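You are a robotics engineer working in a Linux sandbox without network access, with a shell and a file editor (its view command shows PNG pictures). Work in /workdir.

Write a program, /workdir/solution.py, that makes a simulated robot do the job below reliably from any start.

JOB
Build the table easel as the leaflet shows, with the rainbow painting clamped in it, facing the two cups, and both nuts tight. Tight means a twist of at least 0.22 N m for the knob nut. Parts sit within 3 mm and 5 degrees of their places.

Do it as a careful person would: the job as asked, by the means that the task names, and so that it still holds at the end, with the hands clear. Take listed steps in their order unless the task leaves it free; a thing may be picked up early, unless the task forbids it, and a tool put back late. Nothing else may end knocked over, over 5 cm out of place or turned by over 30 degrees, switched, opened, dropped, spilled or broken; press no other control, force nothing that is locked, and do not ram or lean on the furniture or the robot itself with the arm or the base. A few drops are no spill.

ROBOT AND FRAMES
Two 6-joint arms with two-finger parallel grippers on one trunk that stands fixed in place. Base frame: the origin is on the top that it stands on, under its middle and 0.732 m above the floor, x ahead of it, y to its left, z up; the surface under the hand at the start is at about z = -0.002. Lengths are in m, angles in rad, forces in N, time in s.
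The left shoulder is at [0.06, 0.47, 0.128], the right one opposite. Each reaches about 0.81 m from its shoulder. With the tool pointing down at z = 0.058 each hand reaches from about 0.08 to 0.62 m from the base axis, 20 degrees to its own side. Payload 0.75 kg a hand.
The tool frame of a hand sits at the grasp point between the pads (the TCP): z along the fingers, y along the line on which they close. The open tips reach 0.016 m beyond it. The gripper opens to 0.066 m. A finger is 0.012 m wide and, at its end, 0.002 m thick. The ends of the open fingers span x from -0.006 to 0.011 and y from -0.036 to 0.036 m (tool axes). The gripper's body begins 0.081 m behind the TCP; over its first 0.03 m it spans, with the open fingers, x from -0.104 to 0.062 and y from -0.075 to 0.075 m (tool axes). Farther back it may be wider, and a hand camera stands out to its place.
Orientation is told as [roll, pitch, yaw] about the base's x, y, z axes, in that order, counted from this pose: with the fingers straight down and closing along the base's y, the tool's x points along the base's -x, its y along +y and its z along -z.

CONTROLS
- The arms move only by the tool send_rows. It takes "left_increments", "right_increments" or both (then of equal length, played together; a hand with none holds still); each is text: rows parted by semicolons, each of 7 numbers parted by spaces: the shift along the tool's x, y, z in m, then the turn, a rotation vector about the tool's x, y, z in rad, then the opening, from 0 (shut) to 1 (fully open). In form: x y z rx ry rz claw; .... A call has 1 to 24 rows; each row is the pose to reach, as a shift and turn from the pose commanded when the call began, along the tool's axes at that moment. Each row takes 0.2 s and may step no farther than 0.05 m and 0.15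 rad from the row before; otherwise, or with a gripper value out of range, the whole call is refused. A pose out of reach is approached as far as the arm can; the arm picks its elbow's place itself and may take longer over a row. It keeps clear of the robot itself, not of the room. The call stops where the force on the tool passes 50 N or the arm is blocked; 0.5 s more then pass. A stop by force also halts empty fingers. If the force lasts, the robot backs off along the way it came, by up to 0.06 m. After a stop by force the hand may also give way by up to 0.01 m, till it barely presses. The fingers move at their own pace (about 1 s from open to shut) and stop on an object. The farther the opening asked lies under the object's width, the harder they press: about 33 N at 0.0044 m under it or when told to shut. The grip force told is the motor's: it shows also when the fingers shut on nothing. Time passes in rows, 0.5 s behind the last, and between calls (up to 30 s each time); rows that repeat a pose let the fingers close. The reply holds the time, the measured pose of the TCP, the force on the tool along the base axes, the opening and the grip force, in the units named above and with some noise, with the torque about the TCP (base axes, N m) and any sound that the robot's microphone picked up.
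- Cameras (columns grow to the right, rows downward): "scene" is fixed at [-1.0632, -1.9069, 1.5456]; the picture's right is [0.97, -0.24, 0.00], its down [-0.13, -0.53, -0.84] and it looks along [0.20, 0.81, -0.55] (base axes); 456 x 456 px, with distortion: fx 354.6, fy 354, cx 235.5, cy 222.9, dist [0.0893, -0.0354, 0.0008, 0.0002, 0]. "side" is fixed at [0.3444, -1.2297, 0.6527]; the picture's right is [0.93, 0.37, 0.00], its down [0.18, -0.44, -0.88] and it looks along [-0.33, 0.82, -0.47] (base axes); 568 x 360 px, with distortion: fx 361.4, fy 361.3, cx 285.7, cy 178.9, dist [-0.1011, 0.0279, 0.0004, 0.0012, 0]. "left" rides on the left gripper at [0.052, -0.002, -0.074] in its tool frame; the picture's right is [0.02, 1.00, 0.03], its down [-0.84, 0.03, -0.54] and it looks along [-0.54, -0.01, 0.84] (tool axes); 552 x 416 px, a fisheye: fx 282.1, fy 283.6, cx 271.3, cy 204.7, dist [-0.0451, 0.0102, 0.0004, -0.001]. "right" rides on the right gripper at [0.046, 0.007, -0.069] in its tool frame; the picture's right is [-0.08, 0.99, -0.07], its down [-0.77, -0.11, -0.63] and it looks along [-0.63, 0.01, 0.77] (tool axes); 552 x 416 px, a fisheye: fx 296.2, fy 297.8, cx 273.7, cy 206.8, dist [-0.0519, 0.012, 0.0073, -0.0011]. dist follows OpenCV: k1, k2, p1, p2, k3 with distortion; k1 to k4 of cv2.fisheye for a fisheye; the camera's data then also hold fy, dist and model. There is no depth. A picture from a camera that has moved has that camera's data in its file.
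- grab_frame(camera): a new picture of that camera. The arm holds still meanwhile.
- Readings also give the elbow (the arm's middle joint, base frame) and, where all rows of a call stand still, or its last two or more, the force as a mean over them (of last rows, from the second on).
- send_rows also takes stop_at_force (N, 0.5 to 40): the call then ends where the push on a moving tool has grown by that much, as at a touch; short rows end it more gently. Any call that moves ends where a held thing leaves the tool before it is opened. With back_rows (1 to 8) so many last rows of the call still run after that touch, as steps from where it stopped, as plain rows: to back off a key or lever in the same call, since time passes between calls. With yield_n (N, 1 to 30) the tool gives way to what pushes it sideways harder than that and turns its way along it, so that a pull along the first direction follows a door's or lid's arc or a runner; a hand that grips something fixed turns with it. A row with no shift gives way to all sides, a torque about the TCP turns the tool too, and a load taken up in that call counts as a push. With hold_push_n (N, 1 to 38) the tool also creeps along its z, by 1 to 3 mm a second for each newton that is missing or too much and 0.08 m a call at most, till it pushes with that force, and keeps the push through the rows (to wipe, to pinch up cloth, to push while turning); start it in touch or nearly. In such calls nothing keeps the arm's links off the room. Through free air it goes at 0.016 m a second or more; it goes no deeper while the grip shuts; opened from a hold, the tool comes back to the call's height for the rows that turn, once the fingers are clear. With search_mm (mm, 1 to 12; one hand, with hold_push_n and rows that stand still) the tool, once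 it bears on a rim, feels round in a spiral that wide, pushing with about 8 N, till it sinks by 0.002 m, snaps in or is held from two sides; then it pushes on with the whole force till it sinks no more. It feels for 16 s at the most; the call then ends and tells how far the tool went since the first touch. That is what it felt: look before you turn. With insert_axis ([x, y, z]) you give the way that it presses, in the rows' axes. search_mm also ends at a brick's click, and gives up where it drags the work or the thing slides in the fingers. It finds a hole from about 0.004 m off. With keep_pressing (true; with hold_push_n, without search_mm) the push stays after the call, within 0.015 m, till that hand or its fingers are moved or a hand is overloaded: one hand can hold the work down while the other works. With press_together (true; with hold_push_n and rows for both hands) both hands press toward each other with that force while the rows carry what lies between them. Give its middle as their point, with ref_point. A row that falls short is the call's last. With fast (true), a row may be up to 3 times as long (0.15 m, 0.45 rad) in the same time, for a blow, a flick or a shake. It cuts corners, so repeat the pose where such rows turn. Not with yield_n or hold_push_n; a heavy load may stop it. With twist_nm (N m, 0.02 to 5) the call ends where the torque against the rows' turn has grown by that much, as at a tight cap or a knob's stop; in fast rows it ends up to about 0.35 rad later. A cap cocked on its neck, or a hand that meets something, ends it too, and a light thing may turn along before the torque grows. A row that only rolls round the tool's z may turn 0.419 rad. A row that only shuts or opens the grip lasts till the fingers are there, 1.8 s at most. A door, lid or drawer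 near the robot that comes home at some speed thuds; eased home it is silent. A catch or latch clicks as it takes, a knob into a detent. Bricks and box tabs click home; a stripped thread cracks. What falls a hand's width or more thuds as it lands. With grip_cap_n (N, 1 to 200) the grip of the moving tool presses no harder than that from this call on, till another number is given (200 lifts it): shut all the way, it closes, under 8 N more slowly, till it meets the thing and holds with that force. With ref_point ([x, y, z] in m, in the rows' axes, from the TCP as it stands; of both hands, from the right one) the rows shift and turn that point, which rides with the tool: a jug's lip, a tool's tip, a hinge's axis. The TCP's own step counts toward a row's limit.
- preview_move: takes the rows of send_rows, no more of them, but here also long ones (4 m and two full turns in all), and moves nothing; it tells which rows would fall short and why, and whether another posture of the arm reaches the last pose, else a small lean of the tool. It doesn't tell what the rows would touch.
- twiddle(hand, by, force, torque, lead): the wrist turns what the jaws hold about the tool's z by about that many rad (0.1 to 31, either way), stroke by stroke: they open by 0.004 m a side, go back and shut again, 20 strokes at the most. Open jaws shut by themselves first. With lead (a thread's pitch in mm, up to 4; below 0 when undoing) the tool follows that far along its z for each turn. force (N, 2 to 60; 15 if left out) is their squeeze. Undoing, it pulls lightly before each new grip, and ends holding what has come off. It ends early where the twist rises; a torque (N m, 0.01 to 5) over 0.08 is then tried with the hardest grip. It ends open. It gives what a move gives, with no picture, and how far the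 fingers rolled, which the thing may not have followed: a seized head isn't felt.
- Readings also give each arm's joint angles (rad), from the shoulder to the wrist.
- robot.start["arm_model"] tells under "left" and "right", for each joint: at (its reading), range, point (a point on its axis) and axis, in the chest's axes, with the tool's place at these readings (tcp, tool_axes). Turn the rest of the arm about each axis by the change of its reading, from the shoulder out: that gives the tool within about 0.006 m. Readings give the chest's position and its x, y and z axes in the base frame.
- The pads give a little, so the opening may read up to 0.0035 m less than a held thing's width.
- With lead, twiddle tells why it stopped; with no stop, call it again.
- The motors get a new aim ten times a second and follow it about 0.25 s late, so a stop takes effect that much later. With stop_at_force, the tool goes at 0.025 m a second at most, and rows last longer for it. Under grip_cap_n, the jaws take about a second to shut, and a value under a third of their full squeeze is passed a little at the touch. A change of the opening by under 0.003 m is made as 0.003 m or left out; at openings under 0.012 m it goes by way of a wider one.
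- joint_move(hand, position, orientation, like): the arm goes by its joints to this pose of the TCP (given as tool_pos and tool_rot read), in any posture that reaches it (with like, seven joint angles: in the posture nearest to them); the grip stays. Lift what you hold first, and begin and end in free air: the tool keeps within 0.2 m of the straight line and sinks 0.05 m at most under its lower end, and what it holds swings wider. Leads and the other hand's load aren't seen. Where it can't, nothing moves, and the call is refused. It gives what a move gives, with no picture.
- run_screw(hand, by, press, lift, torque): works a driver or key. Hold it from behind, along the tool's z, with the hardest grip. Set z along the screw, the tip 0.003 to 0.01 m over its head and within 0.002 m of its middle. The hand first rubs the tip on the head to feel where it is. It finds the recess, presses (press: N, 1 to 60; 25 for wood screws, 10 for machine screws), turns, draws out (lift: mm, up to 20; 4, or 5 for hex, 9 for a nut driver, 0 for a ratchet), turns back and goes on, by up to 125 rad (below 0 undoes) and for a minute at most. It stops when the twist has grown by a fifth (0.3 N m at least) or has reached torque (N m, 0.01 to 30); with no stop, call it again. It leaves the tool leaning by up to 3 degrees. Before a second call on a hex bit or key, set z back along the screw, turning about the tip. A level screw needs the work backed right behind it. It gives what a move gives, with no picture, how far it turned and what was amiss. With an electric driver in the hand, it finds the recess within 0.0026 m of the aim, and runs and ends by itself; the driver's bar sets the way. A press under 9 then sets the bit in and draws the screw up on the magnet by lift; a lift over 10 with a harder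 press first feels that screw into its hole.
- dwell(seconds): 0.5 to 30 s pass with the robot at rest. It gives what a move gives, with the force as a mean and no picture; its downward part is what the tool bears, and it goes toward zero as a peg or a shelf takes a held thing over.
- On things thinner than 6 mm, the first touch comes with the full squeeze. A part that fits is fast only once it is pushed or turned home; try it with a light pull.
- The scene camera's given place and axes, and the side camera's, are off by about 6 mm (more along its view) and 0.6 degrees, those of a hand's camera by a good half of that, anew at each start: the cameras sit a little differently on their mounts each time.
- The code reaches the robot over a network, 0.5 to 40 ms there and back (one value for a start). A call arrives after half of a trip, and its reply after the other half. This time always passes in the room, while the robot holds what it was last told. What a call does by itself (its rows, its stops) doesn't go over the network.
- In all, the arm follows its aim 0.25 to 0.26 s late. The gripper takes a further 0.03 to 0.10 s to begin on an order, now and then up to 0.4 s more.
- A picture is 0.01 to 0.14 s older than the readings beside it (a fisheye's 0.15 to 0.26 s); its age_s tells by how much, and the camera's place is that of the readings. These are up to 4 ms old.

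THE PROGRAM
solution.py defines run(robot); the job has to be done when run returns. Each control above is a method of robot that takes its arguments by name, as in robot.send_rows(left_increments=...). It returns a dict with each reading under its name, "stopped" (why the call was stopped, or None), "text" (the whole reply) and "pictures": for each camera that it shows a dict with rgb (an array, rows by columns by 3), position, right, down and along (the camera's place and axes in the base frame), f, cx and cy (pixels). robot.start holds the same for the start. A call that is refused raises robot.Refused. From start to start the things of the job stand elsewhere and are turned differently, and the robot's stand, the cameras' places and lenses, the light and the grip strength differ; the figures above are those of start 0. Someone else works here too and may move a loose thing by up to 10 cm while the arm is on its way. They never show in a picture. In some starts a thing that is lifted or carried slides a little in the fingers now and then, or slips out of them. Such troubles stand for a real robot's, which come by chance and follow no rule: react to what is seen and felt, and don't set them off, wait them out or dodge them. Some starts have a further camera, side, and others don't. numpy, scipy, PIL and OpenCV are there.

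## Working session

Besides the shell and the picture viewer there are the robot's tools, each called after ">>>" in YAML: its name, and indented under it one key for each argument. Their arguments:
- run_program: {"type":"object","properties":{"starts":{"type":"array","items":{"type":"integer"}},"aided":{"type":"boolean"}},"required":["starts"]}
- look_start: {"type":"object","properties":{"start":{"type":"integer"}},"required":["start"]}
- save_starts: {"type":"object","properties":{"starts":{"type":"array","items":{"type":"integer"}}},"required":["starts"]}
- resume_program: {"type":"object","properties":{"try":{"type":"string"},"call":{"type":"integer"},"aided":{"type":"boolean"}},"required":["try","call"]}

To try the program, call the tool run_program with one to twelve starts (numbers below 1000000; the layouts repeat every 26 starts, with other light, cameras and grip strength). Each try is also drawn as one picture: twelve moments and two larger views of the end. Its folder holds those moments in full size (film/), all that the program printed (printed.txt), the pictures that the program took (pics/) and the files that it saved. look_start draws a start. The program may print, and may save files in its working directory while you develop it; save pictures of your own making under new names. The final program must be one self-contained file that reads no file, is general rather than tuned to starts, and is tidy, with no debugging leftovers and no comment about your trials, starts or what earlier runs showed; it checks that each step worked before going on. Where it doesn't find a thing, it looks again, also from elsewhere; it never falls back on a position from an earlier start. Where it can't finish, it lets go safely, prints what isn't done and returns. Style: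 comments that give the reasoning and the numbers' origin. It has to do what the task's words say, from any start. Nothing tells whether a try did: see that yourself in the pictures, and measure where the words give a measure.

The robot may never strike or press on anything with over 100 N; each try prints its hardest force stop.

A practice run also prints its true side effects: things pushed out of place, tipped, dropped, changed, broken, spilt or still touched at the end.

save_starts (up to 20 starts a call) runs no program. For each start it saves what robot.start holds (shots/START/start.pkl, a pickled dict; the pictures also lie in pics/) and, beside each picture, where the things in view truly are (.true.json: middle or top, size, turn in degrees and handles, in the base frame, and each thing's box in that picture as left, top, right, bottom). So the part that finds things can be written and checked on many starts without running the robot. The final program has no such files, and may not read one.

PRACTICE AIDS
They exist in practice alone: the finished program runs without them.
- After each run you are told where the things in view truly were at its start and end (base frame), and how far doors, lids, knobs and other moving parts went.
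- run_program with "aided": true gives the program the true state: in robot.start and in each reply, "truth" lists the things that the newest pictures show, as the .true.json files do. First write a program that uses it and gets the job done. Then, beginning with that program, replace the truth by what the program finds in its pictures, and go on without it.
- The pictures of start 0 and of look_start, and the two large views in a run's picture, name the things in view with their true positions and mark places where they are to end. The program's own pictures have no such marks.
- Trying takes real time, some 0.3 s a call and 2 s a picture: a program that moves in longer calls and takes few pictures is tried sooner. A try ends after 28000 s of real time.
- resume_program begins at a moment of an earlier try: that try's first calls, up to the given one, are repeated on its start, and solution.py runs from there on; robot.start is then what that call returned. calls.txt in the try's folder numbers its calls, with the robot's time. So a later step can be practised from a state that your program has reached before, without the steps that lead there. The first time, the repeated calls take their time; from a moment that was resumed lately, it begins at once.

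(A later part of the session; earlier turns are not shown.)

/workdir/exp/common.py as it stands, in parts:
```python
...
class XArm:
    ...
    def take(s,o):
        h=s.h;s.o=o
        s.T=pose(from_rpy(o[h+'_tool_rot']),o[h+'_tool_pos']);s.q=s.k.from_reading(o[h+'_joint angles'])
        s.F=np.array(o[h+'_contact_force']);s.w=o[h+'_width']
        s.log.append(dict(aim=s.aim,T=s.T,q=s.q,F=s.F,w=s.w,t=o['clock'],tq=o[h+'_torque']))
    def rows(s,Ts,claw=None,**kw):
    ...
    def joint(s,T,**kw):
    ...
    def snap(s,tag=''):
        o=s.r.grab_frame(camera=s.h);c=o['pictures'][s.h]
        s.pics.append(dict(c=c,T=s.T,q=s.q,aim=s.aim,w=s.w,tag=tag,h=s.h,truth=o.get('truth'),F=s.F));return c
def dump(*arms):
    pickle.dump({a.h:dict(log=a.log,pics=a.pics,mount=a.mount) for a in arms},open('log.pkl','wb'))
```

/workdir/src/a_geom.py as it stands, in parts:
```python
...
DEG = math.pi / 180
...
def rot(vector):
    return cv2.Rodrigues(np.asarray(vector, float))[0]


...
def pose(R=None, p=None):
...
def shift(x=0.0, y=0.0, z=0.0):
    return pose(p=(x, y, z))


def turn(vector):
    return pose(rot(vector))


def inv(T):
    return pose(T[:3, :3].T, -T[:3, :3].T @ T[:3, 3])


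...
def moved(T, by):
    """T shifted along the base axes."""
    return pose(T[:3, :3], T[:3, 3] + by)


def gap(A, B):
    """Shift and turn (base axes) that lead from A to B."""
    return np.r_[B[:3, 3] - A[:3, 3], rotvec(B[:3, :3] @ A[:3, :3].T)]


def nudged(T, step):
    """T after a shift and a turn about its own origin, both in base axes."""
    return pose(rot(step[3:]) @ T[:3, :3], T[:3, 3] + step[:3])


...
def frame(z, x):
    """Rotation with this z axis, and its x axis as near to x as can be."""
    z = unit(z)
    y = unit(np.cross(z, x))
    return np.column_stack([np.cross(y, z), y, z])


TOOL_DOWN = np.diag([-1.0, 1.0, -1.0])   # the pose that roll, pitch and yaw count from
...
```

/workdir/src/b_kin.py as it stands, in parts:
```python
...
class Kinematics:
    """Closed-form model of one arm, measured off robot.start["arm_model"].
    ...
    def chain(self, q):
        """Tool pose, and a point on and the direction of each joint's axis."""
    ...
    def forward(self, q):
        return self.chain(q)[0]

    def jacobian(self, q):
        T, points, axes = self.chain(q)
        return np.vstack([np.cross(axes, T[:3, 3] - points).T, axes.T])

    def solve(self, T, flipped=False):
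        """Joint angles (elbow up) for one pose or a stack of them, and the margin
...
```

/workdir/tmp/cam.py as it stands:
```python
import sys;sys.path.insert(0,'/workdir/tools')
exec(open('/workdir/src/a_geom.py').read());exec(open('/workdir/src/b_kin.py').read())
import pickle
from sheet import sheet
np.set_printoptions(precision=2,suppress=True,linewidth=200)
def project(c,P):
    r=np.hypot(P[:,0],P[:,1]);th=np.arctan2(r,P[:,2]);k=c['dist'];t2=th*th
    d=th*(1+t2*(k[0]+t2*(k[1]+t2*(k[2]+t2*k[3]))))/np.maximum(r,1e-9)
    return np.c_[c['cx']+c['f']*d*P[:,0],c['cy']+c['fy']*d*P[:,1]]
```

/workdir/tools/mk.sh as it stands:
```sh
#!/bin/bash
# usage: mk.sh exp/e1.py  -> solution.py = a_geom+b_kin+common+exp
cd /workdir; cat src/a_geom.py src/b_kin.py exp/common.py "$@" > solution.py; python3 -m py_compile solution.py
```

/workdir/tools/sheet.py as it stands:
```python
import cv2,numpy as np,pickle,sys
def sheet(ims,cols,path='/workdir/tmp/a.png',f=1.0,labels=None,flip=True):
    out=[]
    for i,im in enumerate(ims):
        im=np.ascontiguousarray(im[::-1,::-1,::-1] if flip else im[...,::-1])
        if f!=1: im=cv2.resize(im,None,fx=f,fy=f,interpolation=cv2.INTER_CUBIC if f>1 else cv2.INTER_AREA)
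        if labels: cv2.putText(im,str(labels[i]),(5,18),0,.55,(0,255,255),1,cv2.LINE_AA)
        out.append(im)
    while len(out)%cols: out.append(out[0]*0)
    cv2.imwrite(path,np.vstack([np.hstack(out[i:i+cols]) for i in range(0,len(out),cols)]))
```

```bash
cd /workdir && cat > tmp/r2.py <<'EOF'
exec(open('/workdir/tmp/cal.py').read())
Q,D,BT,N,s=pickle.load(open('/workdir/tmp/P4b.pkl','rb'))
st=pickle.load(open('/workdir/shots/4/start.pkl','rb'))
V,M=pickle.load(open('/workdir/tmp/fing.pkl','rb'))
d=pickle.load(open('/workdir/runs/007_start4/log.pkl','rb'))
groups=dict(off=np.full(6,.1),btilt=np.full(2,.02),bpos=np.full(3,.005),flex=np.full(4,.02),back=np.full(6,.005),scale=np.full(6,.01),mount=np.r_[[.0007]*3,[.003]*3],length=np.full(3,.003))
def grav(k,q):
    T,P,A=k.chain(q)
    ms=[((P[1]+P[2])/2,.8,2),((P[2]+P[3])/2,.8,3),(P[3]+A[5]*.08,.9,6)]
    return np.array([sum(np.cross(c-P[j],-9.81*m*Z)@A[j] for c,m,n in ms if j<n) for j in range(6)])
for hi,h in enumerate(('left','right')):
    k=Kinematics(st['arm_model'][h],np.array(st['chest position']))
    m=nudged(d[h]['mount'],M[8+hi])
    PP=[p for p in Q if p['h']==h and not(h=='right' and p['q'][0]<-.35)]
    for p in PP:
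        p['L']=np.linalg.cholesky(np.linalg.inv(np.linalg.inv(p['H'])*1.5**2+np.diag([1e-4]*3+[3e-4]*3)**2)).T;p['g']=grav(k,p['q']);p['dir']=np.tanh((k.solve(p['aim'])[0]-p['q'])/.004)
    for use in (['off','mount'],['off','mount','btilt'],['off','mount','scale'],['off','mount','bpos'],['off','mount','btilt','bpos'],['off','mount','btilt','bpos','flex'],['off','mount','btilt','bpos','flex','back'],['off','mount','btilt','bpos','flex','scale'],['off','mount','btilt','bpos','flex','length'],list(groups)):
        sg=np.concatenate([groups[u] for u in use])
        def unpack(x):
            g={u:np.zeros(len(v)) for u,v in groups.items()};i=0
            for u in use: g[u]=x[i:i+len(g[u])]*groups[u];i+=len(g[u])
            return g
        def gaps(x):
            g=unpack(x);out=[];import copy;k2=copy.copy(k);k2.upper+=g['length'][0];k2.fore+=g['length'][1];k2.hand+=g['length'][2]
            for p in PP:
                q0=k.solve(p['T'])[0]
                q=q0+g['off']+np.r_[0,g['flex'],0]*p['g']+g['back']*p['dir']+g['scale']*q0
                T=shift(*k.shoulder+g['bpos'])@turn(np.r_[g['btilt'],0])@shift(*-k.shoulder)@k2.forward(q)@nudged(m,g['mount'])
                out.append(gap(T,p['C']))
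            return np.array(out)
        r=least_squares(lambda x:np.r_[np.concatenate([p['L']@e for p,e in zip(PP,gaps(x))]),x],np.zeros(len(sg)),loss='soft_l1')
        G=gaps(r.x);tc=np.array([e[:3]+np.cross(e[3:],p['T'][:3,3]+.05*p['T'][:3,2]-p['C'][:3,3]) for e,p in zip(G,PP)])
        print(h,use[2:],'cost %.0f'%r.cost,np.median(abs(tc),0)*1e3,np.median(abs(G[:,3:]),0)*1e3)
        if len(use) in(5,8): print({u:v*1e3 for u,v in unpack(r.x).items() if u in use})
EOF
python3 tmp/r2.py
```

```text
left [] cost 271 [0.93 1.26 0.83] [1.89 3.11 1.34]
left ['btilt'] cost 249 [0.61 1.18 0.68] [3.5  3.86 1.54]
left ['scale'] cost 191 [0.53 0.54 0.58] [1.86 2.71 2.88]
left ['bpos'] cost 116 [0.24 0.26 0.62] [1.23 2.27 1.18]
left ['btilt', 'bpos'] cost 110 [0.22 0.25 0.54] [1.47 2.36 1.29]
left ['btilt', 'bpos', 'flex'] cost 108 [0.21 0.24 0.48] [1.39 2.05 1.1 ]
{'off': array([ 19.24,   5.58,  -7.11, -63.07,   4.46, -28.57]), 'btilt': array([-4.24, -0.04]), 'bpos': array([-2.25,  4.07,  0.89]), 'flex': array([ 0.08, -1.3 ,  2.32,  2.54]), 'mount': array([-0.63,  0.26,  0.31,  1.96, -1.36, -0.21])}
left ['btilt', 'bpos', 'flex', 'back'] cost 95 [0.26 0.24 0.36] [1.48 2.29 1.13]
left ['btilt', 'bpos', 'flex', 'scale'] cost 102 [0.18 0.25 0.47] [1.61 1.92 1.3 ]
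left ['btilt', 'bpos', 'flex', 'length'] cost 106 [0.22 0.19 0.5 ] [1.26 2.19 1.16]
left ['bpos', 'flex', 'back', 'scale', 'mount', 'length'] cost 84 [0.2  0.23 0.41] [1.59 2.28 1.23]
{'off': array([ 16.47,   6.78,  20.18, -62.75,   5.81, -29.33]), 'btilt': array([-4.1 ,  0.69]), 'bpos': array([-2.61,  5.  ,  0.83]), 'flex': array([-0.57, -4.36,  2.02,  5.55]), 'back': array([ 0.48,  1.24, -1.27, -0.42, -0.7 ,  0.81]), 'scale': array([-2.09, -1.01, -6.9 , -0.32, -3.47, -0.64]), 'mount': array([-0.48,  0.09,  0.05,  1.69, -1.7 , -0.09]), 'length': array([1.59, 0.93, 0.89])}
right [] cost 274 [0.55 0.39 0.42] [2.66 1.99 1.48]
right ['btilt'] cost 243 [0.63 0.55 0.22] [1.85 3.08 1.54]
right ['scale'] cost 244 [0.36 0.49 0.25] [2.38 2.61 1.23]
right ['bpos'] cost 96 [0.07 0.28 0.24] [1.88 1.26 1.64]
right ['btilt', 'bpos'] cost 81 [0.09 0.17 0.13] [1.43 0.96 1.69]
right ['btilt', 'bpos', 'flex'] cost 74 [0.08 0.16 0.11] [1.2  0.94 1.26]
{'off': array([  23.82,   -3.58,    2.01,  -75.59,   -6.86, -102.97]), 'btilt': array([-4.56,  4.93]), 'bpos': array([-2.72,  3.14, -0.51]), 'flex': array([ 0.28, -2.45,  0.61,  0.42]), 'mount': array([-0.91, -0.36, -0.24, -3.54, -1.66,  0.2 ])}
right ['btilt', 'bpos', 'flex', 'back'] cost 72 [0.09 0.19 0.13] [1.43 0.98 1.35]
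right ['btilt', 'bpos', 'flex', 'scale'] cost 65 [0.08 0.23 0.12] [1.06 1.25 1.01]
right ['btilt', 'bpos', 'flex', 'length'] cost 73 [0.08 0.15 0.12] [1.34 1.02 1.44]
right ['bpos', 'flex', 'back', 'scale', 'mount', 'length'] cost 62 [0.12 0.19 0.1 ] [1.12 1.5  0.93]
{'off': array([  23.54,  -13.62,   18.52,  -75.7 ,   -8.15, -102.95]), 'btilt': array([-4.91,  5.75]), 'bpos': array([-2.54,  3.35, -0.73]), 'flex': array([ 2.04, -4.21, -0.24, -0.47]), 'back': array([-0.28, -0.8 , -0.12,  0.11, -0.51, -0.12]), 'scale': array([  0.2 , -13.09,  -3.02,   2.39,  -0.73,   1.59]), 'mount': array([-0.78, -0.36, -0.03, -3.41, -1.73,  0.2 ]), 'length': array([ 0.81,  0.7 , -0.58])}
```

```bash
cd /workdir
cat > exp/e4.py <<'EOF'

def run(robot):
    L,R=XArm(robot,'left'),XArm(robot,'right')
    try:
        R.joint(pose(frame([0,1,-.55],-Z),[.3,-.13,.2]))
        for yaw in (0,-45,-90,-135,-180,90,45):
            L.joint(pose(rot(yaw*DEG*Z)@TOOL_DOWN,[.3,.08,.11]));L.rows([L.aim]);L.snap('g');R.snap('g')
        for yaw in (0,-90,90):
            L.joint(pose(rot(yaw*DEG*Z)@TOOL_DOWN,[.3,.03,.14]),claw=.25);L.rows([L.aim]);L.snap('g');R.snap('g')
        L.joint(pose(frame([0,-1,0],-Z),[.3,0,.2]));L.rows([L.aim]);L.snap('g');R.snap('g')
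        L.rows([L.aim],claw=1);L.snap('g');R.snap('g')
        R.joint(pose(TOOL_DOWN,[.3,-.3,.2]))
        for T in (pose(frame([0,-1,-.3],-Z),[.27,.06,.14]),pose(rot(-.5*Z)@TOOL_DOWN,[.27,.06,.25])):
            L.joint(T);q=L.k.solve(T)[0];L.log.append('steps')
            for sg,n in((1,16),(-1,24),(1,20)):
                for i in range(n):
                    q=q+sg*.001534;L.rows([L.k.forward(q)])
    finally: dump(L,R)
EOF
tools/mk.sh exp/e4.py; python3 -c "
import pickle
st=pickle.load(open('/workdir/shots/4/start.pkl','rb'))
print({k:v for k,v in st.items() if k not in('pictures','text')});c=st['pictures']['left'];print({k:v for k,v in c.items() if k!='rgb'})"
```

```text
{'stopped': None, 'clock': 0.0, 'left_tool_pos': [0.3431, 0.0825, 0.2335], 'left_tool_rot': [0.019, 0.014, -0.007], 'left_contact_force': [-0.1, -0.4, 0.1], 'left_torque': [-0.05, -0.01, 0.0], 'left_width': 0.0659, 'left_grasp_force': 0.0, 'left_joint angles': [0.939, 0.485, 0.0, 0.859, 0.0, 1.822, 0.932], 'left_elbow': [0.174, 0.315, 0.366], 'right_tool_pos': [0.3121, -0.1648, 0.2803], 'right_tool_rot': [-0.016, 0.016, 0.007], 'right_contact_force': [-0.2, 0.4, 0.0], 'right_torque': [0.0, 0.0, 0.0], 'right_width': 0.0659, 'right_grasp_force': 0.1, 'right_joint angles': [0.88, 0.162, 0.0, 1.189, 0.002, 1.813, 0.873], 'right_elbow': [0.1279, -0.3869, 0.4141], 'chest position': [-0.0, 0.0001, 0.128], 'chest axes': [[1.0, 0.0, 0.0], [0.0, 1.0, 0.0], [0.0, 0.0, 1.0]], 'arm_model': {'left': {'at': [0.93969, 0.48485, 0.0, 0.8594, 0.0, 1.82195, 0.93235], 'range': [[-3.05433, 3.05433], [-1.81514, 1.22173], [0.0, 0.0], [0.03491, 3.10669], [-3.05433, 3.05433], [-1.8326, 2.19911], [-3.05433, 3.05433]], 'point': [[0.06, 0.47, -0.048], [0.06, 0.47, 0.0], [0.06, 0.47, 0.0], [0.1736, 0.3146, 0.2377], [0.2886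, 0.1572, 0.2826], [0.346, 0.0785, 0.3051], [0.3445, 0.0806, 0.2004]], 'axis': [[0.0, 0.0, -1.0], [0.8074, 0.59, 0.0], [0.0, 0.0, 0.0], [0.8074, 0.59, 0.0], [-0.5749, 0.7868, -0.2246], [0.8074, 0.59, 0.0], [0.0145, -0.0198, 0.9997]], 'slides': [False, False, False, False, False, False, False], 'tcp': [0.3432, 0.0825, 0.1054], 'tool_axes': [[-0.9999, 0.0065, 0.0138], [0.0068, 0.9998, 0.0197], [-0.0137, 0.0198, -0.9997]]}, 'right': {'at': [0.87947, 0.16266, 0.0, 1.18839, 0.00209, 1.81322, 0.87266], 'range': [[-3.05433, 3.05433], [-1.81514, 1.22173], [0.0, 0.0], [0.03491, 3.10669], [-3.05433, 3.05433], [-1.8326, 2.19911], [-3.05433, 3.05433]], 'point': [[0.06, -0.47, -0.048], [0.06, -0.47, 0.0], [0.06, -0.47, 0.0], [0.1284, -0.3873, 0.2864], [0.2529, -0.237, 0.3301], [0.3151, -0.1618, 0.3519], [0.3134, -0.1635, 0.2471]], 'axis': [[0.0, 0.0, 1.0], [-0.7704, 0.6376, 0.0], [0.0, 0.0, 0.0], [-0.7704, 0.6376, 0.0], [0.6223, 0.7518, 0.2181], [-0.7706, 0.6373, 0.002], [-0.016, -0.0162, -0.9997]], 'slides': [False, False, False, False, False, False, False], 'tcp': [0.312, -0.165, 0.1522], 'tool_axes': [[-0.9999, -0.0063, 0.0153], [-0.0065, 0.9999, -0.0161], [-0.0152, -0.0162, -0.9998]]}}}
{'position': array([0.2943, 0.0813, 0.3072]), 'right': array([-0.0269,  0.9988,  0.0402]), 'down': array([ 0.7749, -0.0046,  0.6321]), 'along': array([ 0.6315,  0.0482, -0.7738]), 'f': 293.0, 'cx': 276.0, 'cy': 215.7, 'fy': 294.5, 'dist': array([-0.0272,  0.0193,  0.0063, -0.0016]), 'model': 'fisheye', 'age_s': 0.229}
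```

>>> run_program:
  starts: [4]
  aided: true

```text
start 4: the program ran to its end; ended at 154 s after 174 calls; force stops 0; side effects: none; picture: runs/009_start4/film.png
truly, at the start (base frame, m): easel base middle [0.373, 0.023, 0.015], turned -90.0 degrees; upright middle [0.274, 0.32, 0.024], turned 9.0 degrees; upright middle [0.341, 0.333, 0.024], turned 21.0 degrees; ledge peg middle [0.151, 0.37, 0.012], turned -39.0 degrees; ledge peg middle [0.098, 0.305, 0.012], turned 140.0 degrees; foot rail middle [0.084, -0.159, 0.005], turned -153.0 degrees; ledge middle [0.342, -0.207, 0.013], turned -94.0 degrees; rainbow painting middle [0.525, 0.28, 0.058], turned 106.0 degrees; clamp bar middle [0.423, -0.198, 0.01], turned -88.0 degrees; head rail middle [0.294, -0.392, 0.003], turned -169.0 degrees; steel cup middle [0.493, -0.345, 0.012], turned 36.0 degrees; steel cup middle [0.174, -0.269, 0.012], turned 176.0 degrees; knob nut middle [0.108, -0.004, 0.004], turned -44.0 degrees; knob nut middle [0.227, 0.034, 0.004], turned -20.0 degrees; clamp rest middle [0.454, -0.203, 0.002], turned -81.0 degrees; leaflet middle [0.599, -0.035, 0.126], turned -84.0 degrees
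truly, at the end (base frame, m): easel base middle [0.373, 0.023, 0.015], turned -90.0 degrees; upright middle [0.274, 0.32, 0.024], turned 9.0 degrees; upright middle [0.341, 0.333, 0.024], turned 21.0 degrees; ledge peg middle [0.151, 0.37, 0.012], turned -39.0 degrees; ledge peg middle [0.098, 0.305, 0.012], turned 140.0 degrees; foot rail middle [0.084, -0.159, 0.005], turned -153.0 degrees; ledge middle [0.342, -0.207, 0.013], turned -94.0 degrees; rainbow painting middle [0.525, 0.28, 0.058], turned 106.0 degrees; clamp bar middle [0.423, -0.198, 0.01], turned -88.0 degrees; head rail middle [0.294, -0.392, 0.003], turned -169.0 degrees; steel cup middle [0.493, -0.345, 0.012], turned 36.0 degrees; steel cup middle [0.174, -0.269, 0.012], turned 176.0 degrees; knob nut middle [0.108, -0.004, 0.004], turned -44.0 degrees; knob nut middle [0.227, 0.034, 0.004], turned -20.0 degrees; clamp rest middle [0.454, -0.203, 0.002], turned -81.0 degrees; top block middle [0.278, -0.604, 0.006], turned -93.0 degrees
```

```bash
cd /workdir && cat > tmp/r3.py <<'EOF'
exec(open('/workdir/tmp/cam.py').read())
d=pickle.load(open('/workdir/runs/009_start4/log.pkl','rb'))
g=lambda im:(255*(im/255)**.55).astype(np.uint8)
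sheet([g(p['c']['rgb']) for p in d['right']['pics']],4,f=.9)
st=pickle.load(open('/workdir/shots/4/start.pkl','rb'))
k=Kinematics(st['arm_model']['left'],np.array(st['chest position']))
log=d['left']['log'];idx=[i for i,l in enumerate(log) if l=='steps']
im=np.full((900,1800,3),255,np.uint8)
for r,i in enumerate(idx):
    L=[log[i-1]]+log[i+1:i+61]
    A=np.array([k.solve(l['aim'])[0] for l in L]);Q=np.array([l['q'] for l in L]);tau=np.array([k.jacobian(l['q']).T@np.r_[l['F'],l['tq']] for l in L])
    for j in range(6):
        kp=np.polyfit((A-Q)[:,j],tau[:,j],1);print(r,j,'kp',kp,'res',np.std(tau[:,j]-np.polyval(kp,(A-Q)[:,j])).round(3),'tau',tau[:,j].min().round(2),tau[:,j].max().round(2),'err',((A-Q)[:,j].min()*1e3).round(1),((A-Q)[:,j].max()*1e3).round(1))
        for V,c in((A,(0,0,255)),(Q,(0,0,0))):
            pts=np.c_[j*300+np.arange(61)*4.8,r*450+260-(V[:,j]-A[0,j])*9000].astype(np.int32);cv2.polylines(im,[pts],False,c,1,cv2.LINE_AA)
cv2.imwrite('/workdir/tmp/b.png',im)
EOF
python3 tmp/r3.py
```

```text
0 0 kp [-24.33   0.07] res 0.323 tau -0.88 1.03 err -9.0 9.7
0 1 kp [-167.28    0.55] res 0.387 tau -1.65 2.13 err -9.0 10.9
0 2 kp [-141.42   -0.  ] res 0.457 tau -1.58 1.99 err -11.1 8.9
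0 3 kp [-37.03   0.03] res 0.219 tau -0.44 0.59 err -11.6 15.6
0 4 kp [16.49 -0.16] res 0.397 tau -0.74 0.47 err -3.8 6.9
0 5 kp [ 0.37 -0.  ] res 0.059 tau -0.11 0.15 err -17.7 5.5
1 0 kp [-40.07   0.09] res 0.271 tau -0.89 0.74 err -6.1 11.6
1 1 kp [-49.83  -0.25] res 0.616 tau -1.41 1.55 err -23.1 8.2
1 2 kp [-72.62   0.56] res 1.203 tau -2.62 2.74 err -1.7 15.6
1 3 kp [-34.22  -0.13] res 0.143 tau -0.35 0.32 err -9.2 1.3
1 4 kp [-59.86  -0.4 ] res 0.818 tau -2.24 1.86 err -16.8 2.3
1 5 kp [-13.28   0.01] res 0.045 tau -0.14 0.11 err -7.6 10.0
```

View /workdir/tmp/a.png

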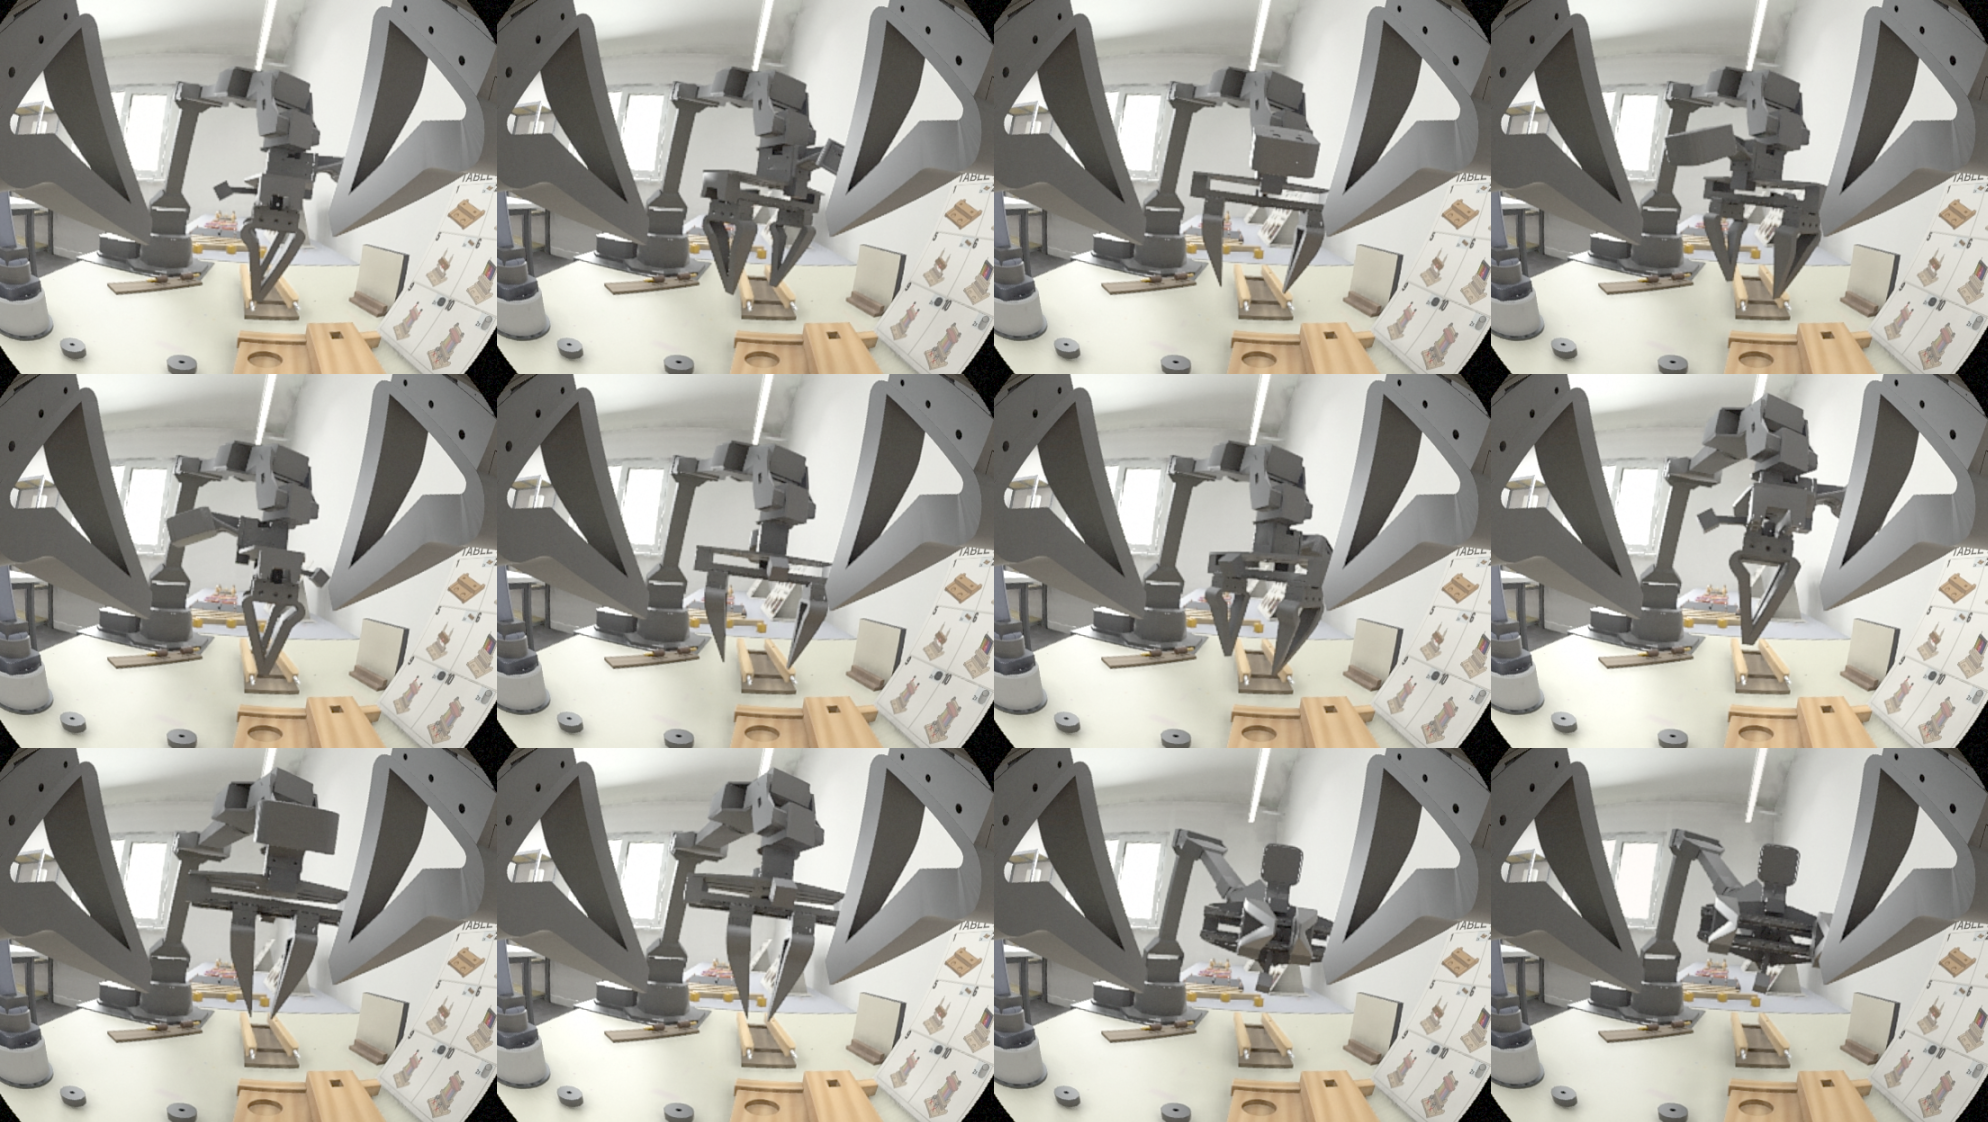

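View /workdir/tmp/b.png

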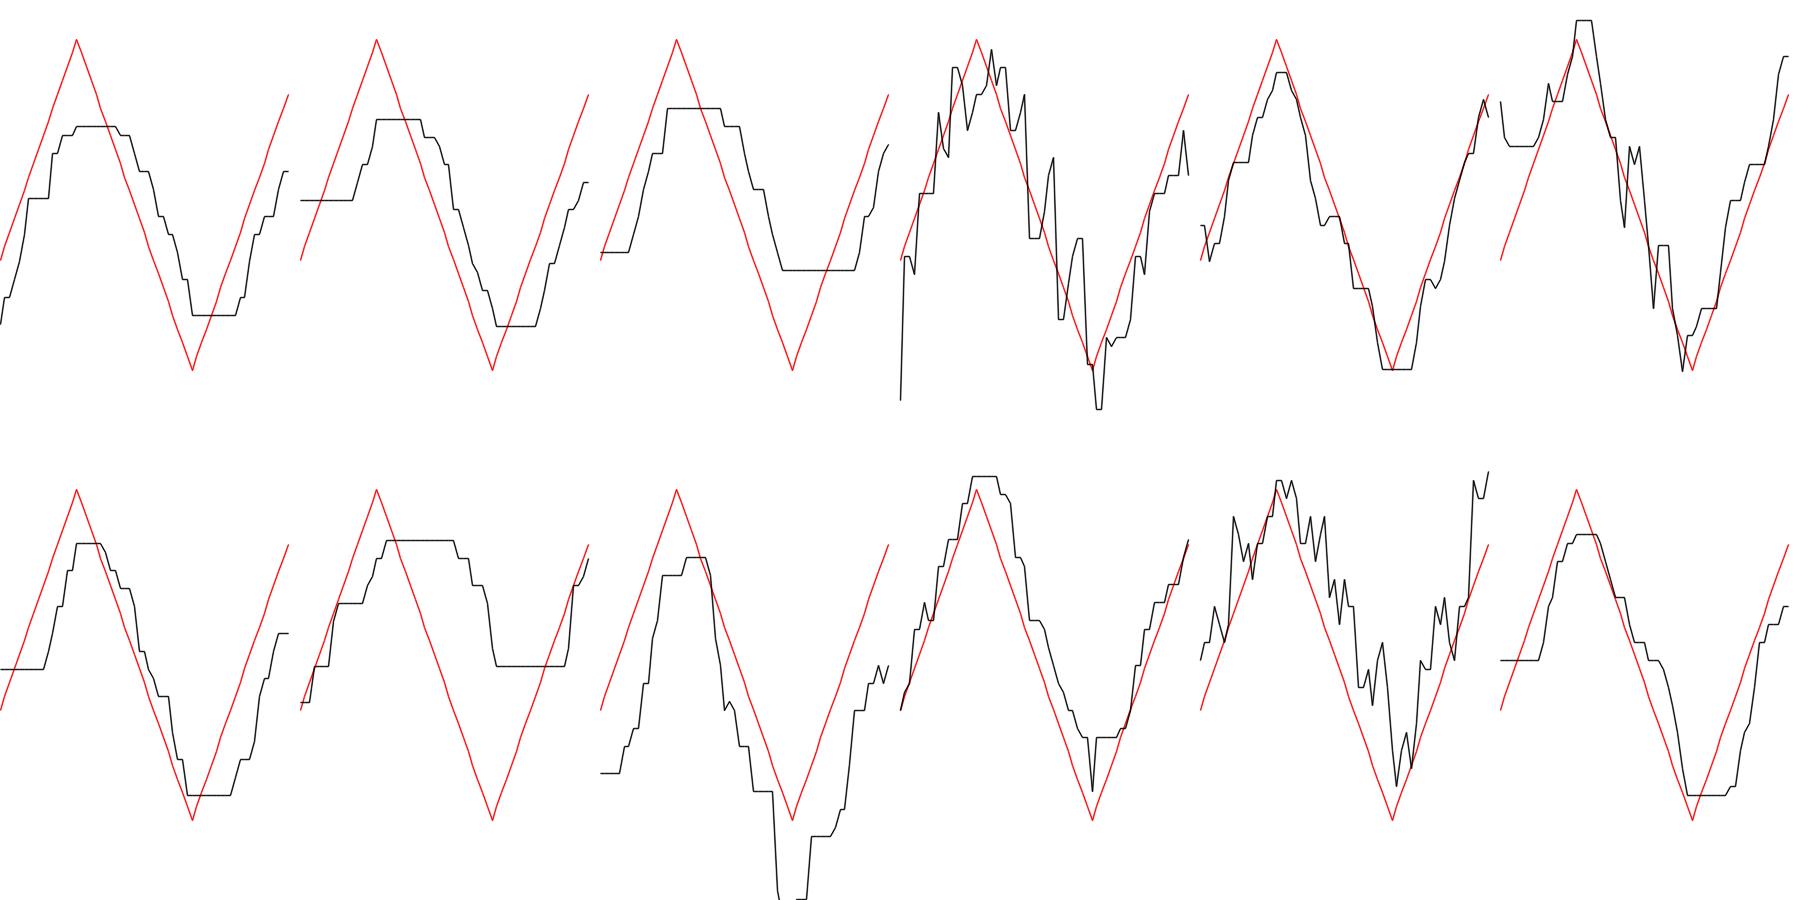

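```bash
cd /workdir && cat > tmp/r3.py <<'EOF'
exec(open('/workdir/tmp/cam.py').read())
d=pickle.load(open('/workdir/runs/009_start4/log.pkl','rb'))
st=pickle.load(open('/workdir/shots/4/start.pkl','rb'))
k=Kinematics(st['arm_model']['left'],np.array(st['chest position']))
log=d['left']['log'];idx=[i for i,l in enumerate(log) if l=='steps']
np.set_printoptions(precision=1)
for r,i in enumerate(idx):
    L=[log[i-1]]+log[i+1:i+31];print(L[0]['q'])
    for l in L:
        print(l['t'],(k.solve(l['aim'])[0]-l['q'])*1e3,gap(l['aim'],l['T'])[:3]*1e3,k.jacobian(l['q']).T@np.r_[l['F'],l['tq']],l['F'])
EOF
python3 tmp/r3.py; sed -n '60,63p' runs/009_start4/calls.txt
```

```text
[-0.8  0.1  2.3 -2.   0.8  2.5]
58.3 [  7.2  -6.6  -0.8  15.6  -3.8 -17.7] [-2.1 -2.3 -0.7] [ 0.6  1.5 -0.3 -0.2 -0.7  0. ] [ 3.4 -3.7 -3.4]
59.2 [  5.7  -5.    0.7   1.2  -2.3 -12.1] [-2.2 -1.7 -1.3] [ 0.3  0.8 -0.4 -0.2 -0.4  0. ] [ 2.2 -2.9 -1.8]
60.0 [ 7.2 -3.5  2.3  2.7  3.3 -9.6] [-1.5 -2.  -0.7] [ 0.1  0.7 -0.5 -0.1 -0.4  0. ] [ 1.8 -3.5 -1.5]
60.7 [ 6.8 -2.   3.8  6.2  2.8 -8.1] [-1.1 -2.2  0.5] [ 0.5  0.5 -1.  -0.4 -0.5 -0.1] [ 3.  -4.1 -0.9]
61.4 [ 6.3 -0.4  5.3 -1.2  4.3 -6.5] [-1.3 -2.4  0.8] [-0.1  0.6 -0.2 -0.  -0.3  0. ] [ 0.8 -2.6 -1.4]
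62.1 [ 4.8  1.1  6.9  0.3  2.9 -5. ] [-0.4 -2.3  2.2] [-0.6  0.4 -0.5 -0.2 -0.1 -0.1] [ 0.3 -3.9 -0.7]
62.9 [ 2.4  2.6  8.4  1.8  0.4 -3.5] [ 0.3 -2.1  4. ] [-0.2 -0.5 -1.  -0.3  0.1 -0.1] [ 0.5 -2.5  1.5]
63.6 [ 3.9  4.2  8.   3.4 -0.1 -1.9] [ 0.1 -2.4  4.8] [-0.1 -0.1 -0.8 -0.3 -0.  -0.1] [ 0.8 -2.5  0.6]
64.3 [ 5.4  5.7  7.5 -4.1  1.5 -1.4] [-0.6 -2.7  4.9] [-0.2 -0.5 -1.2 -0.3  0.2  0. ] [ 1.  -3.1  1. ]
65.1 [ 7.   7.2  6.   1.4  3.  -1.8] [-1.1 -2.5  5.2] [-0.  -0.4 -0.8 -0.2  0.1 -0. ] [ 0.8 -1.6  1.1]
65.8 [ 8.5  8.8  5.6  4.   4.5 -4.3] [-1.3 -2.9  5.4] [-0.  -1.  -1.4 -0.4  0.2 -0.1] [ 0.9 -2.   2.7]
66.5 [ 5.  10.3  5.1 -4.5  3.1 -0.8] [-0.9 -2.4  5.5] [-0.2 -0.6 -0.3 -0.   0.1  0.1] [-0.8 -0.3  1.3]
67.2 [ 6.6  9.8  6.6 -3.   2.6  0.8] [-1.2 -2.9  6. ] [-0.9 -0.9 -0.7 -0.   0.4  0. ] [-1.5 -1.7  2.1]
68.0 [6.1 9.4 8.2 0.6 4.1 2.3] [-0.6 -3.4  6.6] [ 0.1 -1.  -1.1 -0.3  0.2 -0. ] [ 0.8 -1.1  2.5]
68.7 [ 7.6 10.9  4.7  7.1  3.7  0.8] [-1.3 -3.2  6.7] [-0.1 -1.5 -1.6 -0.4  0.4  0. ] [ 0.5 -1.8  3.6]
69.4 [ 9.2 10.4  6.2  6.6  4.2  0.4] [-1.4 -3.8  6.7] [-0.3 -0.8 -0.5 -0.2  0.4 -0.1] [-0.7 -0.5  1.8]
70.2 [ 9.7  9.   7.8  6.2  3.7 -2.1] [-1.1 -3.5  6.1] [-0.3 -0.9 -1.1 -0.3  0.3 -0.1] [ 0.2 -2.2  2.3]
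70.9 [ 8.2  7.4  6.2  4.6  2.2 -3.6] [-1.3 -2.9  5. ] [ 0.2 -1.3 -1.3 -0.4  0.2 -0. ] [ 0.9 -1.   3.1]
71.6 [ 6.6  5.9  4.7  2.1  0.7 -5.2] [-1.4 -2.2  3.8] [-0.7 -0.6 -0.2  0.   0.5 -0. ] [-1.6 -0.4  1.3]
72.4 [ 5.1  4.4  3.2 -3.4  1.1 -6.7] [-1.7 -1.5  2.4] [0.  0.1 0.2 0.1 0.  0.1] [-0.3  0.8 -0.5]
73.1 [ 3.6  2.8  1.6 -1.   0.6 -4.2] [-1.4 -1.1  1.3] [-0.1  0.1 -0.1  0.1 -0.   0.1] [ 0.4 -0.4 -0.5]
73.8 [ 2.   1.3  0.1 -4.5  1.1 -2.8] [-1.1 -0.4 -0.1] [ 0.   0.4  0.4  0.2 -0.1  0.1] [-0.1  0.7 -1.1]
74.5 [ 0.5 -0.2 -1.4 -6.   1.5 -0.3] [-1.4  0.3 -1.4] [-0.2  0.6  0.5  0.2 -0.1  0. ] [-0.4  0.  -1.6]
75.3 [-1.  -1.8 -3.  -0.6  5.   0.2] [ 0.2  1.1 -2.9] [ 0.6  1.1  0.7  0.2 -0.5  0.1] [ 1.4  0.9 -2.8]
76.0 [-2.6 -3.3 -4.5 -2.1  5.5 -1.4] [ 0.5  1.8 -4.2] [ 0.   1.3  0.7  0.3 -0.4  0.1] [ 0.6 -0.5 -3.4]
76.7 [-3.1 -4.8 -6.  -5.6  6.9  4.1] [ 0.6  2.5 -5.3] [ 0.2  2.1  1.6  0.4 -0.7  0.1] [ 0.5  0.6 -5. ]
77.5 [-4.6 -4.4 -5.6 -9.2  5.4  5.5] [ 0.7  2.7 -6.1] [ 0.   1.8  1.4  0.4 -0.5  0.1] [ 0.   0.4 -4.3]
78.2 [-6.2 -5.9 -7.1  5.3  2.9 -5. ] [ 1.8  2.7 -5.2] [ 1.   0.9  0.2 -0.1 -0.7 -0. ] [ 2.5 -0.1 -1.8]
78.9 [-5.7 -7.4 -8.7  3.8  1.3 -4.5] [ 1.2  3.  -6.3] [ 0.2  1.7  1.5  0.4 -0.6 -0. ] [-0.1  1.1 -3.9]
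79.7 [ -5.2  -8.  -10.2   2.2  -0.2  -8.1] [ 0.5  3.1 -6.6] [ 0.4  2.1  1.6  0.4 -0.7  0. ] [ 0.7  0.7 -5.1]
80.4 [-6.8 -7.5 -8.7 -2.3  1.3 -3.6] [ 1.2  3.2 -6.3] [-0.1  2.1  1.8  0.5 -0.7  0.1] [-0.4  0.5 -5. ]
[-1.1  0.4  1.  -0.   1.8 -0.6]
108.9 [-4.5 -0.9  7.   0.  -5.6 -5.5] [2.  0.8 1.2] [-0.1  1.1  2.7 -0.1  1.9  0.1] [-4.6  8.7 -5.3]
109.6 [-3.   0.7  8.5 -0.5 -6.  -4. ] [1.5 0.5 2.4] [-0.5  1.   2.5 -0.3  1.7  0.1] [-4.9  7.3 -4.7]
110.3 [-1.5  2.2 10.1  0.1 -4.5 -2.5] [ 0.7 -0.2  3.5] [-0.   0.1  1.  -0.   0.9  0.1] [-1.9  3.9 -1.4]
111.1 [ 0.1 -0.3 11.6 -4.4 -7.  -0.9] [ 0.6 -0.1  3.6] [-0.   0.3  1.5 -0.   1.2  0.1] [-2.9  5.7 -2.6]
111.8 [ 1.6  1.3 13.1 -2.9 -3.4  0.6] [ 0.  -1.1  4.7] [ 0.  -0.8 -0.8  0.  -0.3  0. ] [ 0.9 -1.5  2.3]
112.7 [ 3.1  2.8 11.7 -4.3  0.1  2.1] [ 0.  -1.5  5.2] [-0.4 -1.  -0.6 -0.2  0.  -0. ] [-1.  -0.2  2. ]
113.5 [ 4.7  4.3 13.2 -0.8 -0.3  3.7] [-1.1 -1.9  5.9] [-0.3 -1.2 -1.  -0.  -0.2 -0. ] [ 0.1 -1.7  3.2]
114.3 [  6.2   0.9  12.7   0.7 -10.8   5.2] [-2.5 -1.3  4.4] [ 0.4  0.   1.   0.2  0.9 -0.1] [-1.4  4.3 -1.3]
115.0 [ 7.7  0.4 14.3 -3.7 -7.3  6.7] [-2.3 -2.   4.4] [-0.3 -0.   0.6 -0.2  0.5 -0.1] [-2.3  2.5 -1. ]
115.8 [ 9.3  2.  10.8 -2.2 -2.7  6.3] [-3.2 -2.6  3.9] [-0.1 -1.  -1.3 -0.1 -0.6 -0.1] [ 1.1 -3.3  3.3]
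116.5 [ 8.8  3.5 12.3 -3.7 -3.2  3.8] [-2.6 -2.6  5. ] [-0.1 -0.7 -0.8 -0.1 -0.4 -0.1] [ 0.4 -1.7  1.9]
117.2 [ 8.3  5.   8.9 -2.1  2.3  4.3] [-2.5 -2.5  4.7] [-0.3 -0.8 -1.1 -0.2 -0.5 -0.1] [ 0.5 -2.8  2.6]
118.0 [ 6.9  6.6  8.4 -0.6 -0.1  1.9] [-2.1 -1.7  5. ] [ 0.2 -0.6 -0.9  0.1 -0.4 -0.1] [ 1.5 -2.1  2.1]
118.7 [ 8.4  8.1  4.9 -3.1  1.4  3.4] [-2.2 -1.6  4.8] [-0.4 -0.7 -0.8 -0.2 -0.3 -0.1] [-0.3 -1.9  1.8]
119.4 [ 5.9  7.6  6.5 -1.5 -0.1  2.9] [-2.  -1.2  5.2] [-0.9 -0.2  0.2 -0.3  0.2 -0.1] [-2.7  0.3 -0.1]
120.1 [ 7.5  8.2  8.  -3.   1.5  4.5] [-2.1 -1.7  6.2] [ 0.4 -0.6 -0.3  0.2  0.  -0.1] [0.6 0.5 1.1]
120.9 [ 6.   7.7  9.5 -1.5 -1.   5. ] [-1.9 -1.7  6.3] [-0.3 -1.  -1.  -0.1 -0.4 -0.1] [ 0.1 -2.1  2.5]
121.6 [ 4.5  6.2  8.  -3.  -2.5  3.5] [-1.3 -0.6  5.2] [-0.4 -0.5 -0.2 -0.1  0.1 -0.1] [-1.3  0.3  0.7]
122.3 [ 2.9  2.6  4.5 -4.5 -2.1  1.9] [-0.1 -0.4  2.6] [ 0.3 -1.1 -1.6  0.1 -0.7  0. ] [ 2.8 -3.5  3.7]
123.2 [ 1.4  1.1  2.9 -6.1 -5.6  0.4] [0.6 0.6 1.4] [-0.1 -0.3 -0.5 -0.  -0.2  0.1] [ 0.7 -1.4  1.1]
123.9 [-0.1 -0.4  1.4 -7.6 -5.1 -1.1] [1.4 1.  0.3] [0.2 0.6 1.4 0.1 0.8 0.1] [-1.8  4.4 -2.7]
124.6 [-1.7 -2.  -0.1 -7.1 -1.7 -1.7] [ 2.2  1.  -1. ] [ 0.2 -0.  -0.5  0.1 -0.4  0.1] [ 1.7 -2.   0.8]
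125.3 [-2.2 -3.5 -1.7 -8.7 -3.2 -1.2] [ 2.1  1.4 -1.9] [-0.1  0.9  1.7  0.   0.9  0.1] [-2.5  4.8 -3.5]
126.1 [-1.7 -5.  -1.2 -9.2 -7.7 -0.7] [ 2.   2.  -2.5] [0.4 0.9 1.3 0.2 0.7 0.1] [-0.8  3.7 -3. ]
126.8 [-3.3 -6.6  4.3 -4.7 -4.3 -0.3] [ 2.6  0.8 -1.9] [ 0.6  0.1 -0.2  0.3 -0.2 -0. ] [ 1.8 -0.6  0.4]
127.5 [-2.8 -8.1  5.7 -6.3 -8.8 -1.8] [ 2.1  1.  -2. ] [0.3 0.8 1.8 0.2 1.1 0. ] [-2.3  5.7 -3.5]
128.3 [ -4.3  -9.7   9.2  -6.8 -12.3  -3.3] [ 2.7  1.3 -1.9] [0.3 1.1 2.  0.1 1.1 0.1] [-2.3  6.  -4.3]
129.0 [ -5.9 -11.2   6.7  -2.3  -4.9  -1.9] [ 3.3  0.1 -3.3] [ 0.1 -0.3 -1.2  0.1 -0.9  0.1] [ 2.7 -4.1  2.1]
129.7 [ -5.4 -12.7   6.1  -3.9  -8.4  -1.4] [ 3.   0.9 -4.4] [0.2 1.6 1.7 0.2 0.6 0.1] [-1.2  3.7 -4.6]
130.6 [ -1.9 -14.3   8.6  -5.4  -5.   -2.9] [ 2.5 -0.9 -4.3] [-0.1 -0.  -0.7 -0.1 -0.6  0. ] [ 1.6 -3.2  1.1]
131.3 [ -3.5 -15.8   7.1  -5.9 -11.5  -4.5] [ 2.4  0.4 -5.5] [0.6 1.  1.4 0.3 0.6 0.1] [-0.5  4.  -3.4]
60 64.3 s send_rows
61 65.1 s send_rows
62 65.8 s send_rows
63 66.5 s send_rows
```

```bash
cd /workdir && cat > exp/e5.py <<'EOF'

def run(robot):
    L,R=XArm(robot,'left'),XArm(robot,'right')
    try:
        R.joint(pose(TOOL_DOWN,[.3,-.3,.2]))
        for T in (pose(frame([0,-1,-.3],-Z),[.27,.06,.14]),pose(rot(-.5*Z)@TOOL_DOWN,[.27,.06,.25]),pose(rot(-1.57*Z)@rot(-.4*Y)@TOOL_DOWN,[.25,.0,.28])):
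            L.joint(T);q=L.k.solve(T)[0];L.log.append('steps')
            for i in range(10): L.rows([L.aim])
            for n in range(5):
                q=q+.004
                for i in range(4): L.rows([L.k.forward(q)])
            for i in range(5): L.take(robot.dwell(seconds=1))
            for i in range(25): L.rows([moved(L.aim,-.001*Z)])
    finally: dump(L,R)
EOF
tools/mk.sh exp/e5.py
cat > tmp/r3.py <<'EOF'
exec(open('/workdir/tmp/cam.py').read())
import glob
d=pickle.load(open(sorted(glob.glob('/workdir/runs/*/log.pkl'))[-1],'rb'))
st=pickle.load(open('/workdir/shots/4/start.pkl','rb'))
k=Kinematics(st['arm_model']['left'],np.array(st['chest position']))
log=d['left']['log'];idx=[i for i,l in enumerate(log) if l=='steps']
im=np.full((400*len(idx),2100,3),255,np.uint8)
for r,i in enumerate(idx):
    L=[log[i-1]]+log[i+1:i+61]
    A=np.array([k.solve(l['aim'])[0] for l in L]);Q=np.array([l['q'] for l in L]);tau=np.array([k.jacobian(l['q']).T@np.r_[l['F'],l['tq']] for l in L])
    for j in range(6):
        for V,c in((A,(0,0,255)),(Q,(0,0,0)),(A[0]+tau*-.005,(0,180,0))):
            pts=np.c_[j*300+np.arange(61)*4.8,r*400+260-(V[:,j]-A[0,j])*6000].astype(np.int32);cv2.polylines(im,[pts],False,c,1,cv2.LINE_AA)
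    for j,c in enumerate(((0,0,255),(0,180,0),(255,0,0))):
        pts=np.c_[1800+np.arange(61)*4.8,r*400+100-np.array([l['T'][j,3]-L[0]['aim'][j,3] for l in L])*8000].astype(np.int32);cv2.polylines(im,[pts],False,c,1,cv2.LINE_AA)
cv2.imwrite('/workdir/tmp/b.png',im)
EOF
```

```text
(no output)
```

>>> run_program:
  starts: [4]
  aided: true

```text
start 4: the program ran to its end; ended at 161 s after 186 calls; force stops 0; side effects: none; picture: runs/010_start4/film.png
truly, at the start (base frame, m): easel base middle [0.373, 0.023, 0.015], turned -90.0 degrees; upright middle [0.274, 0.32, 0.024], turned 9.0 degrees; upright middle [0.341, 0.333, 0.024], turned 21.0 degrees; ledge peg middle [0.151, 0.37, 0.012], turned -39.0 degrees; ledge peg middle [0.098, 0.305, 0.012], turned 140.0 degrees; foot rail middle [0.084, -0.159, 0.005], turned -153.0 degrees; ledge middle [0.342, -0.207, 0.013], turned -94.0 degrees; rainbow painting middle [0.525, 0.28, 0.058], turned 106.0 degrees; clamp bar middle [0.423, -0.198, 0.01], turned -88.0 degrees; head rail middle [0.294, -0.392, 0.003], turned -169.0 degrees; steel cup middle [0.493, -0.345, 0.012], turned 36.0 degrees; steel cup middle [0.174, -0.269, 0.012], turned 176.0 degrees; knob nut middle [0.108, -0.004, 0.004], turned -44.0 degrees; knob nut middle [0.227, 0.034, 0.004], turned -20.0 degrees; clamp rest middle [0.454, -0.203, 0.002], turned -81.0 degrees; leaflet middle [0.599, -0.035, 0.126], turned -84.0 degrees
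truly, at the end (base frame, m): easel base middle [0.373, 0.023, 0.015], turned -90.0 degrees; upright middle [0.274, 0.32, 0.024], turned 9.0 degrees; upright middle [0.341, 0.333, 0.024], turned 21.0 degrees; ledge peg middle [0.151, 0.37, 0.012], turned -39.0 degrees; ledge peg middle [0.098, 0.305, 0.012], turned 140.0 degrees; foot rail middle [0.084, -0.159, 0.005], turned -153.0 degrees; ledge middle [0.342, -0.207, 0.013], turned -94.0 degrees; rainbow painting middle [0.525, 0.28, 0.058], turned 106.0 degrees; clamp bar middle [0.423, -0.198, 0.01], turned -88.0 degrees; head rail middle [0.294, -0.392, 0.003], turned -169.0 degrees; steel cup middle [0.493, -0.345, 0.012], turned 36.0 degrees; steel cup middle [0.174, -0.269, 0.012], turned 176.0 degrees; knob nut middle [0.108, -0.004, 0.004], turned -44.0 degrees; knob nut middle [0.227, 0.034, 0.004], turned -20.0 degrees; clamp rest middle [0.454, -0.203, 0.002], turned -81.0 degrees; top block middle [0.278, -0.604, 0.006], turned -93.0 degrees
```

```bash
cd /workdir && python3 tmp/r3.py
```

```text
(no output)
```

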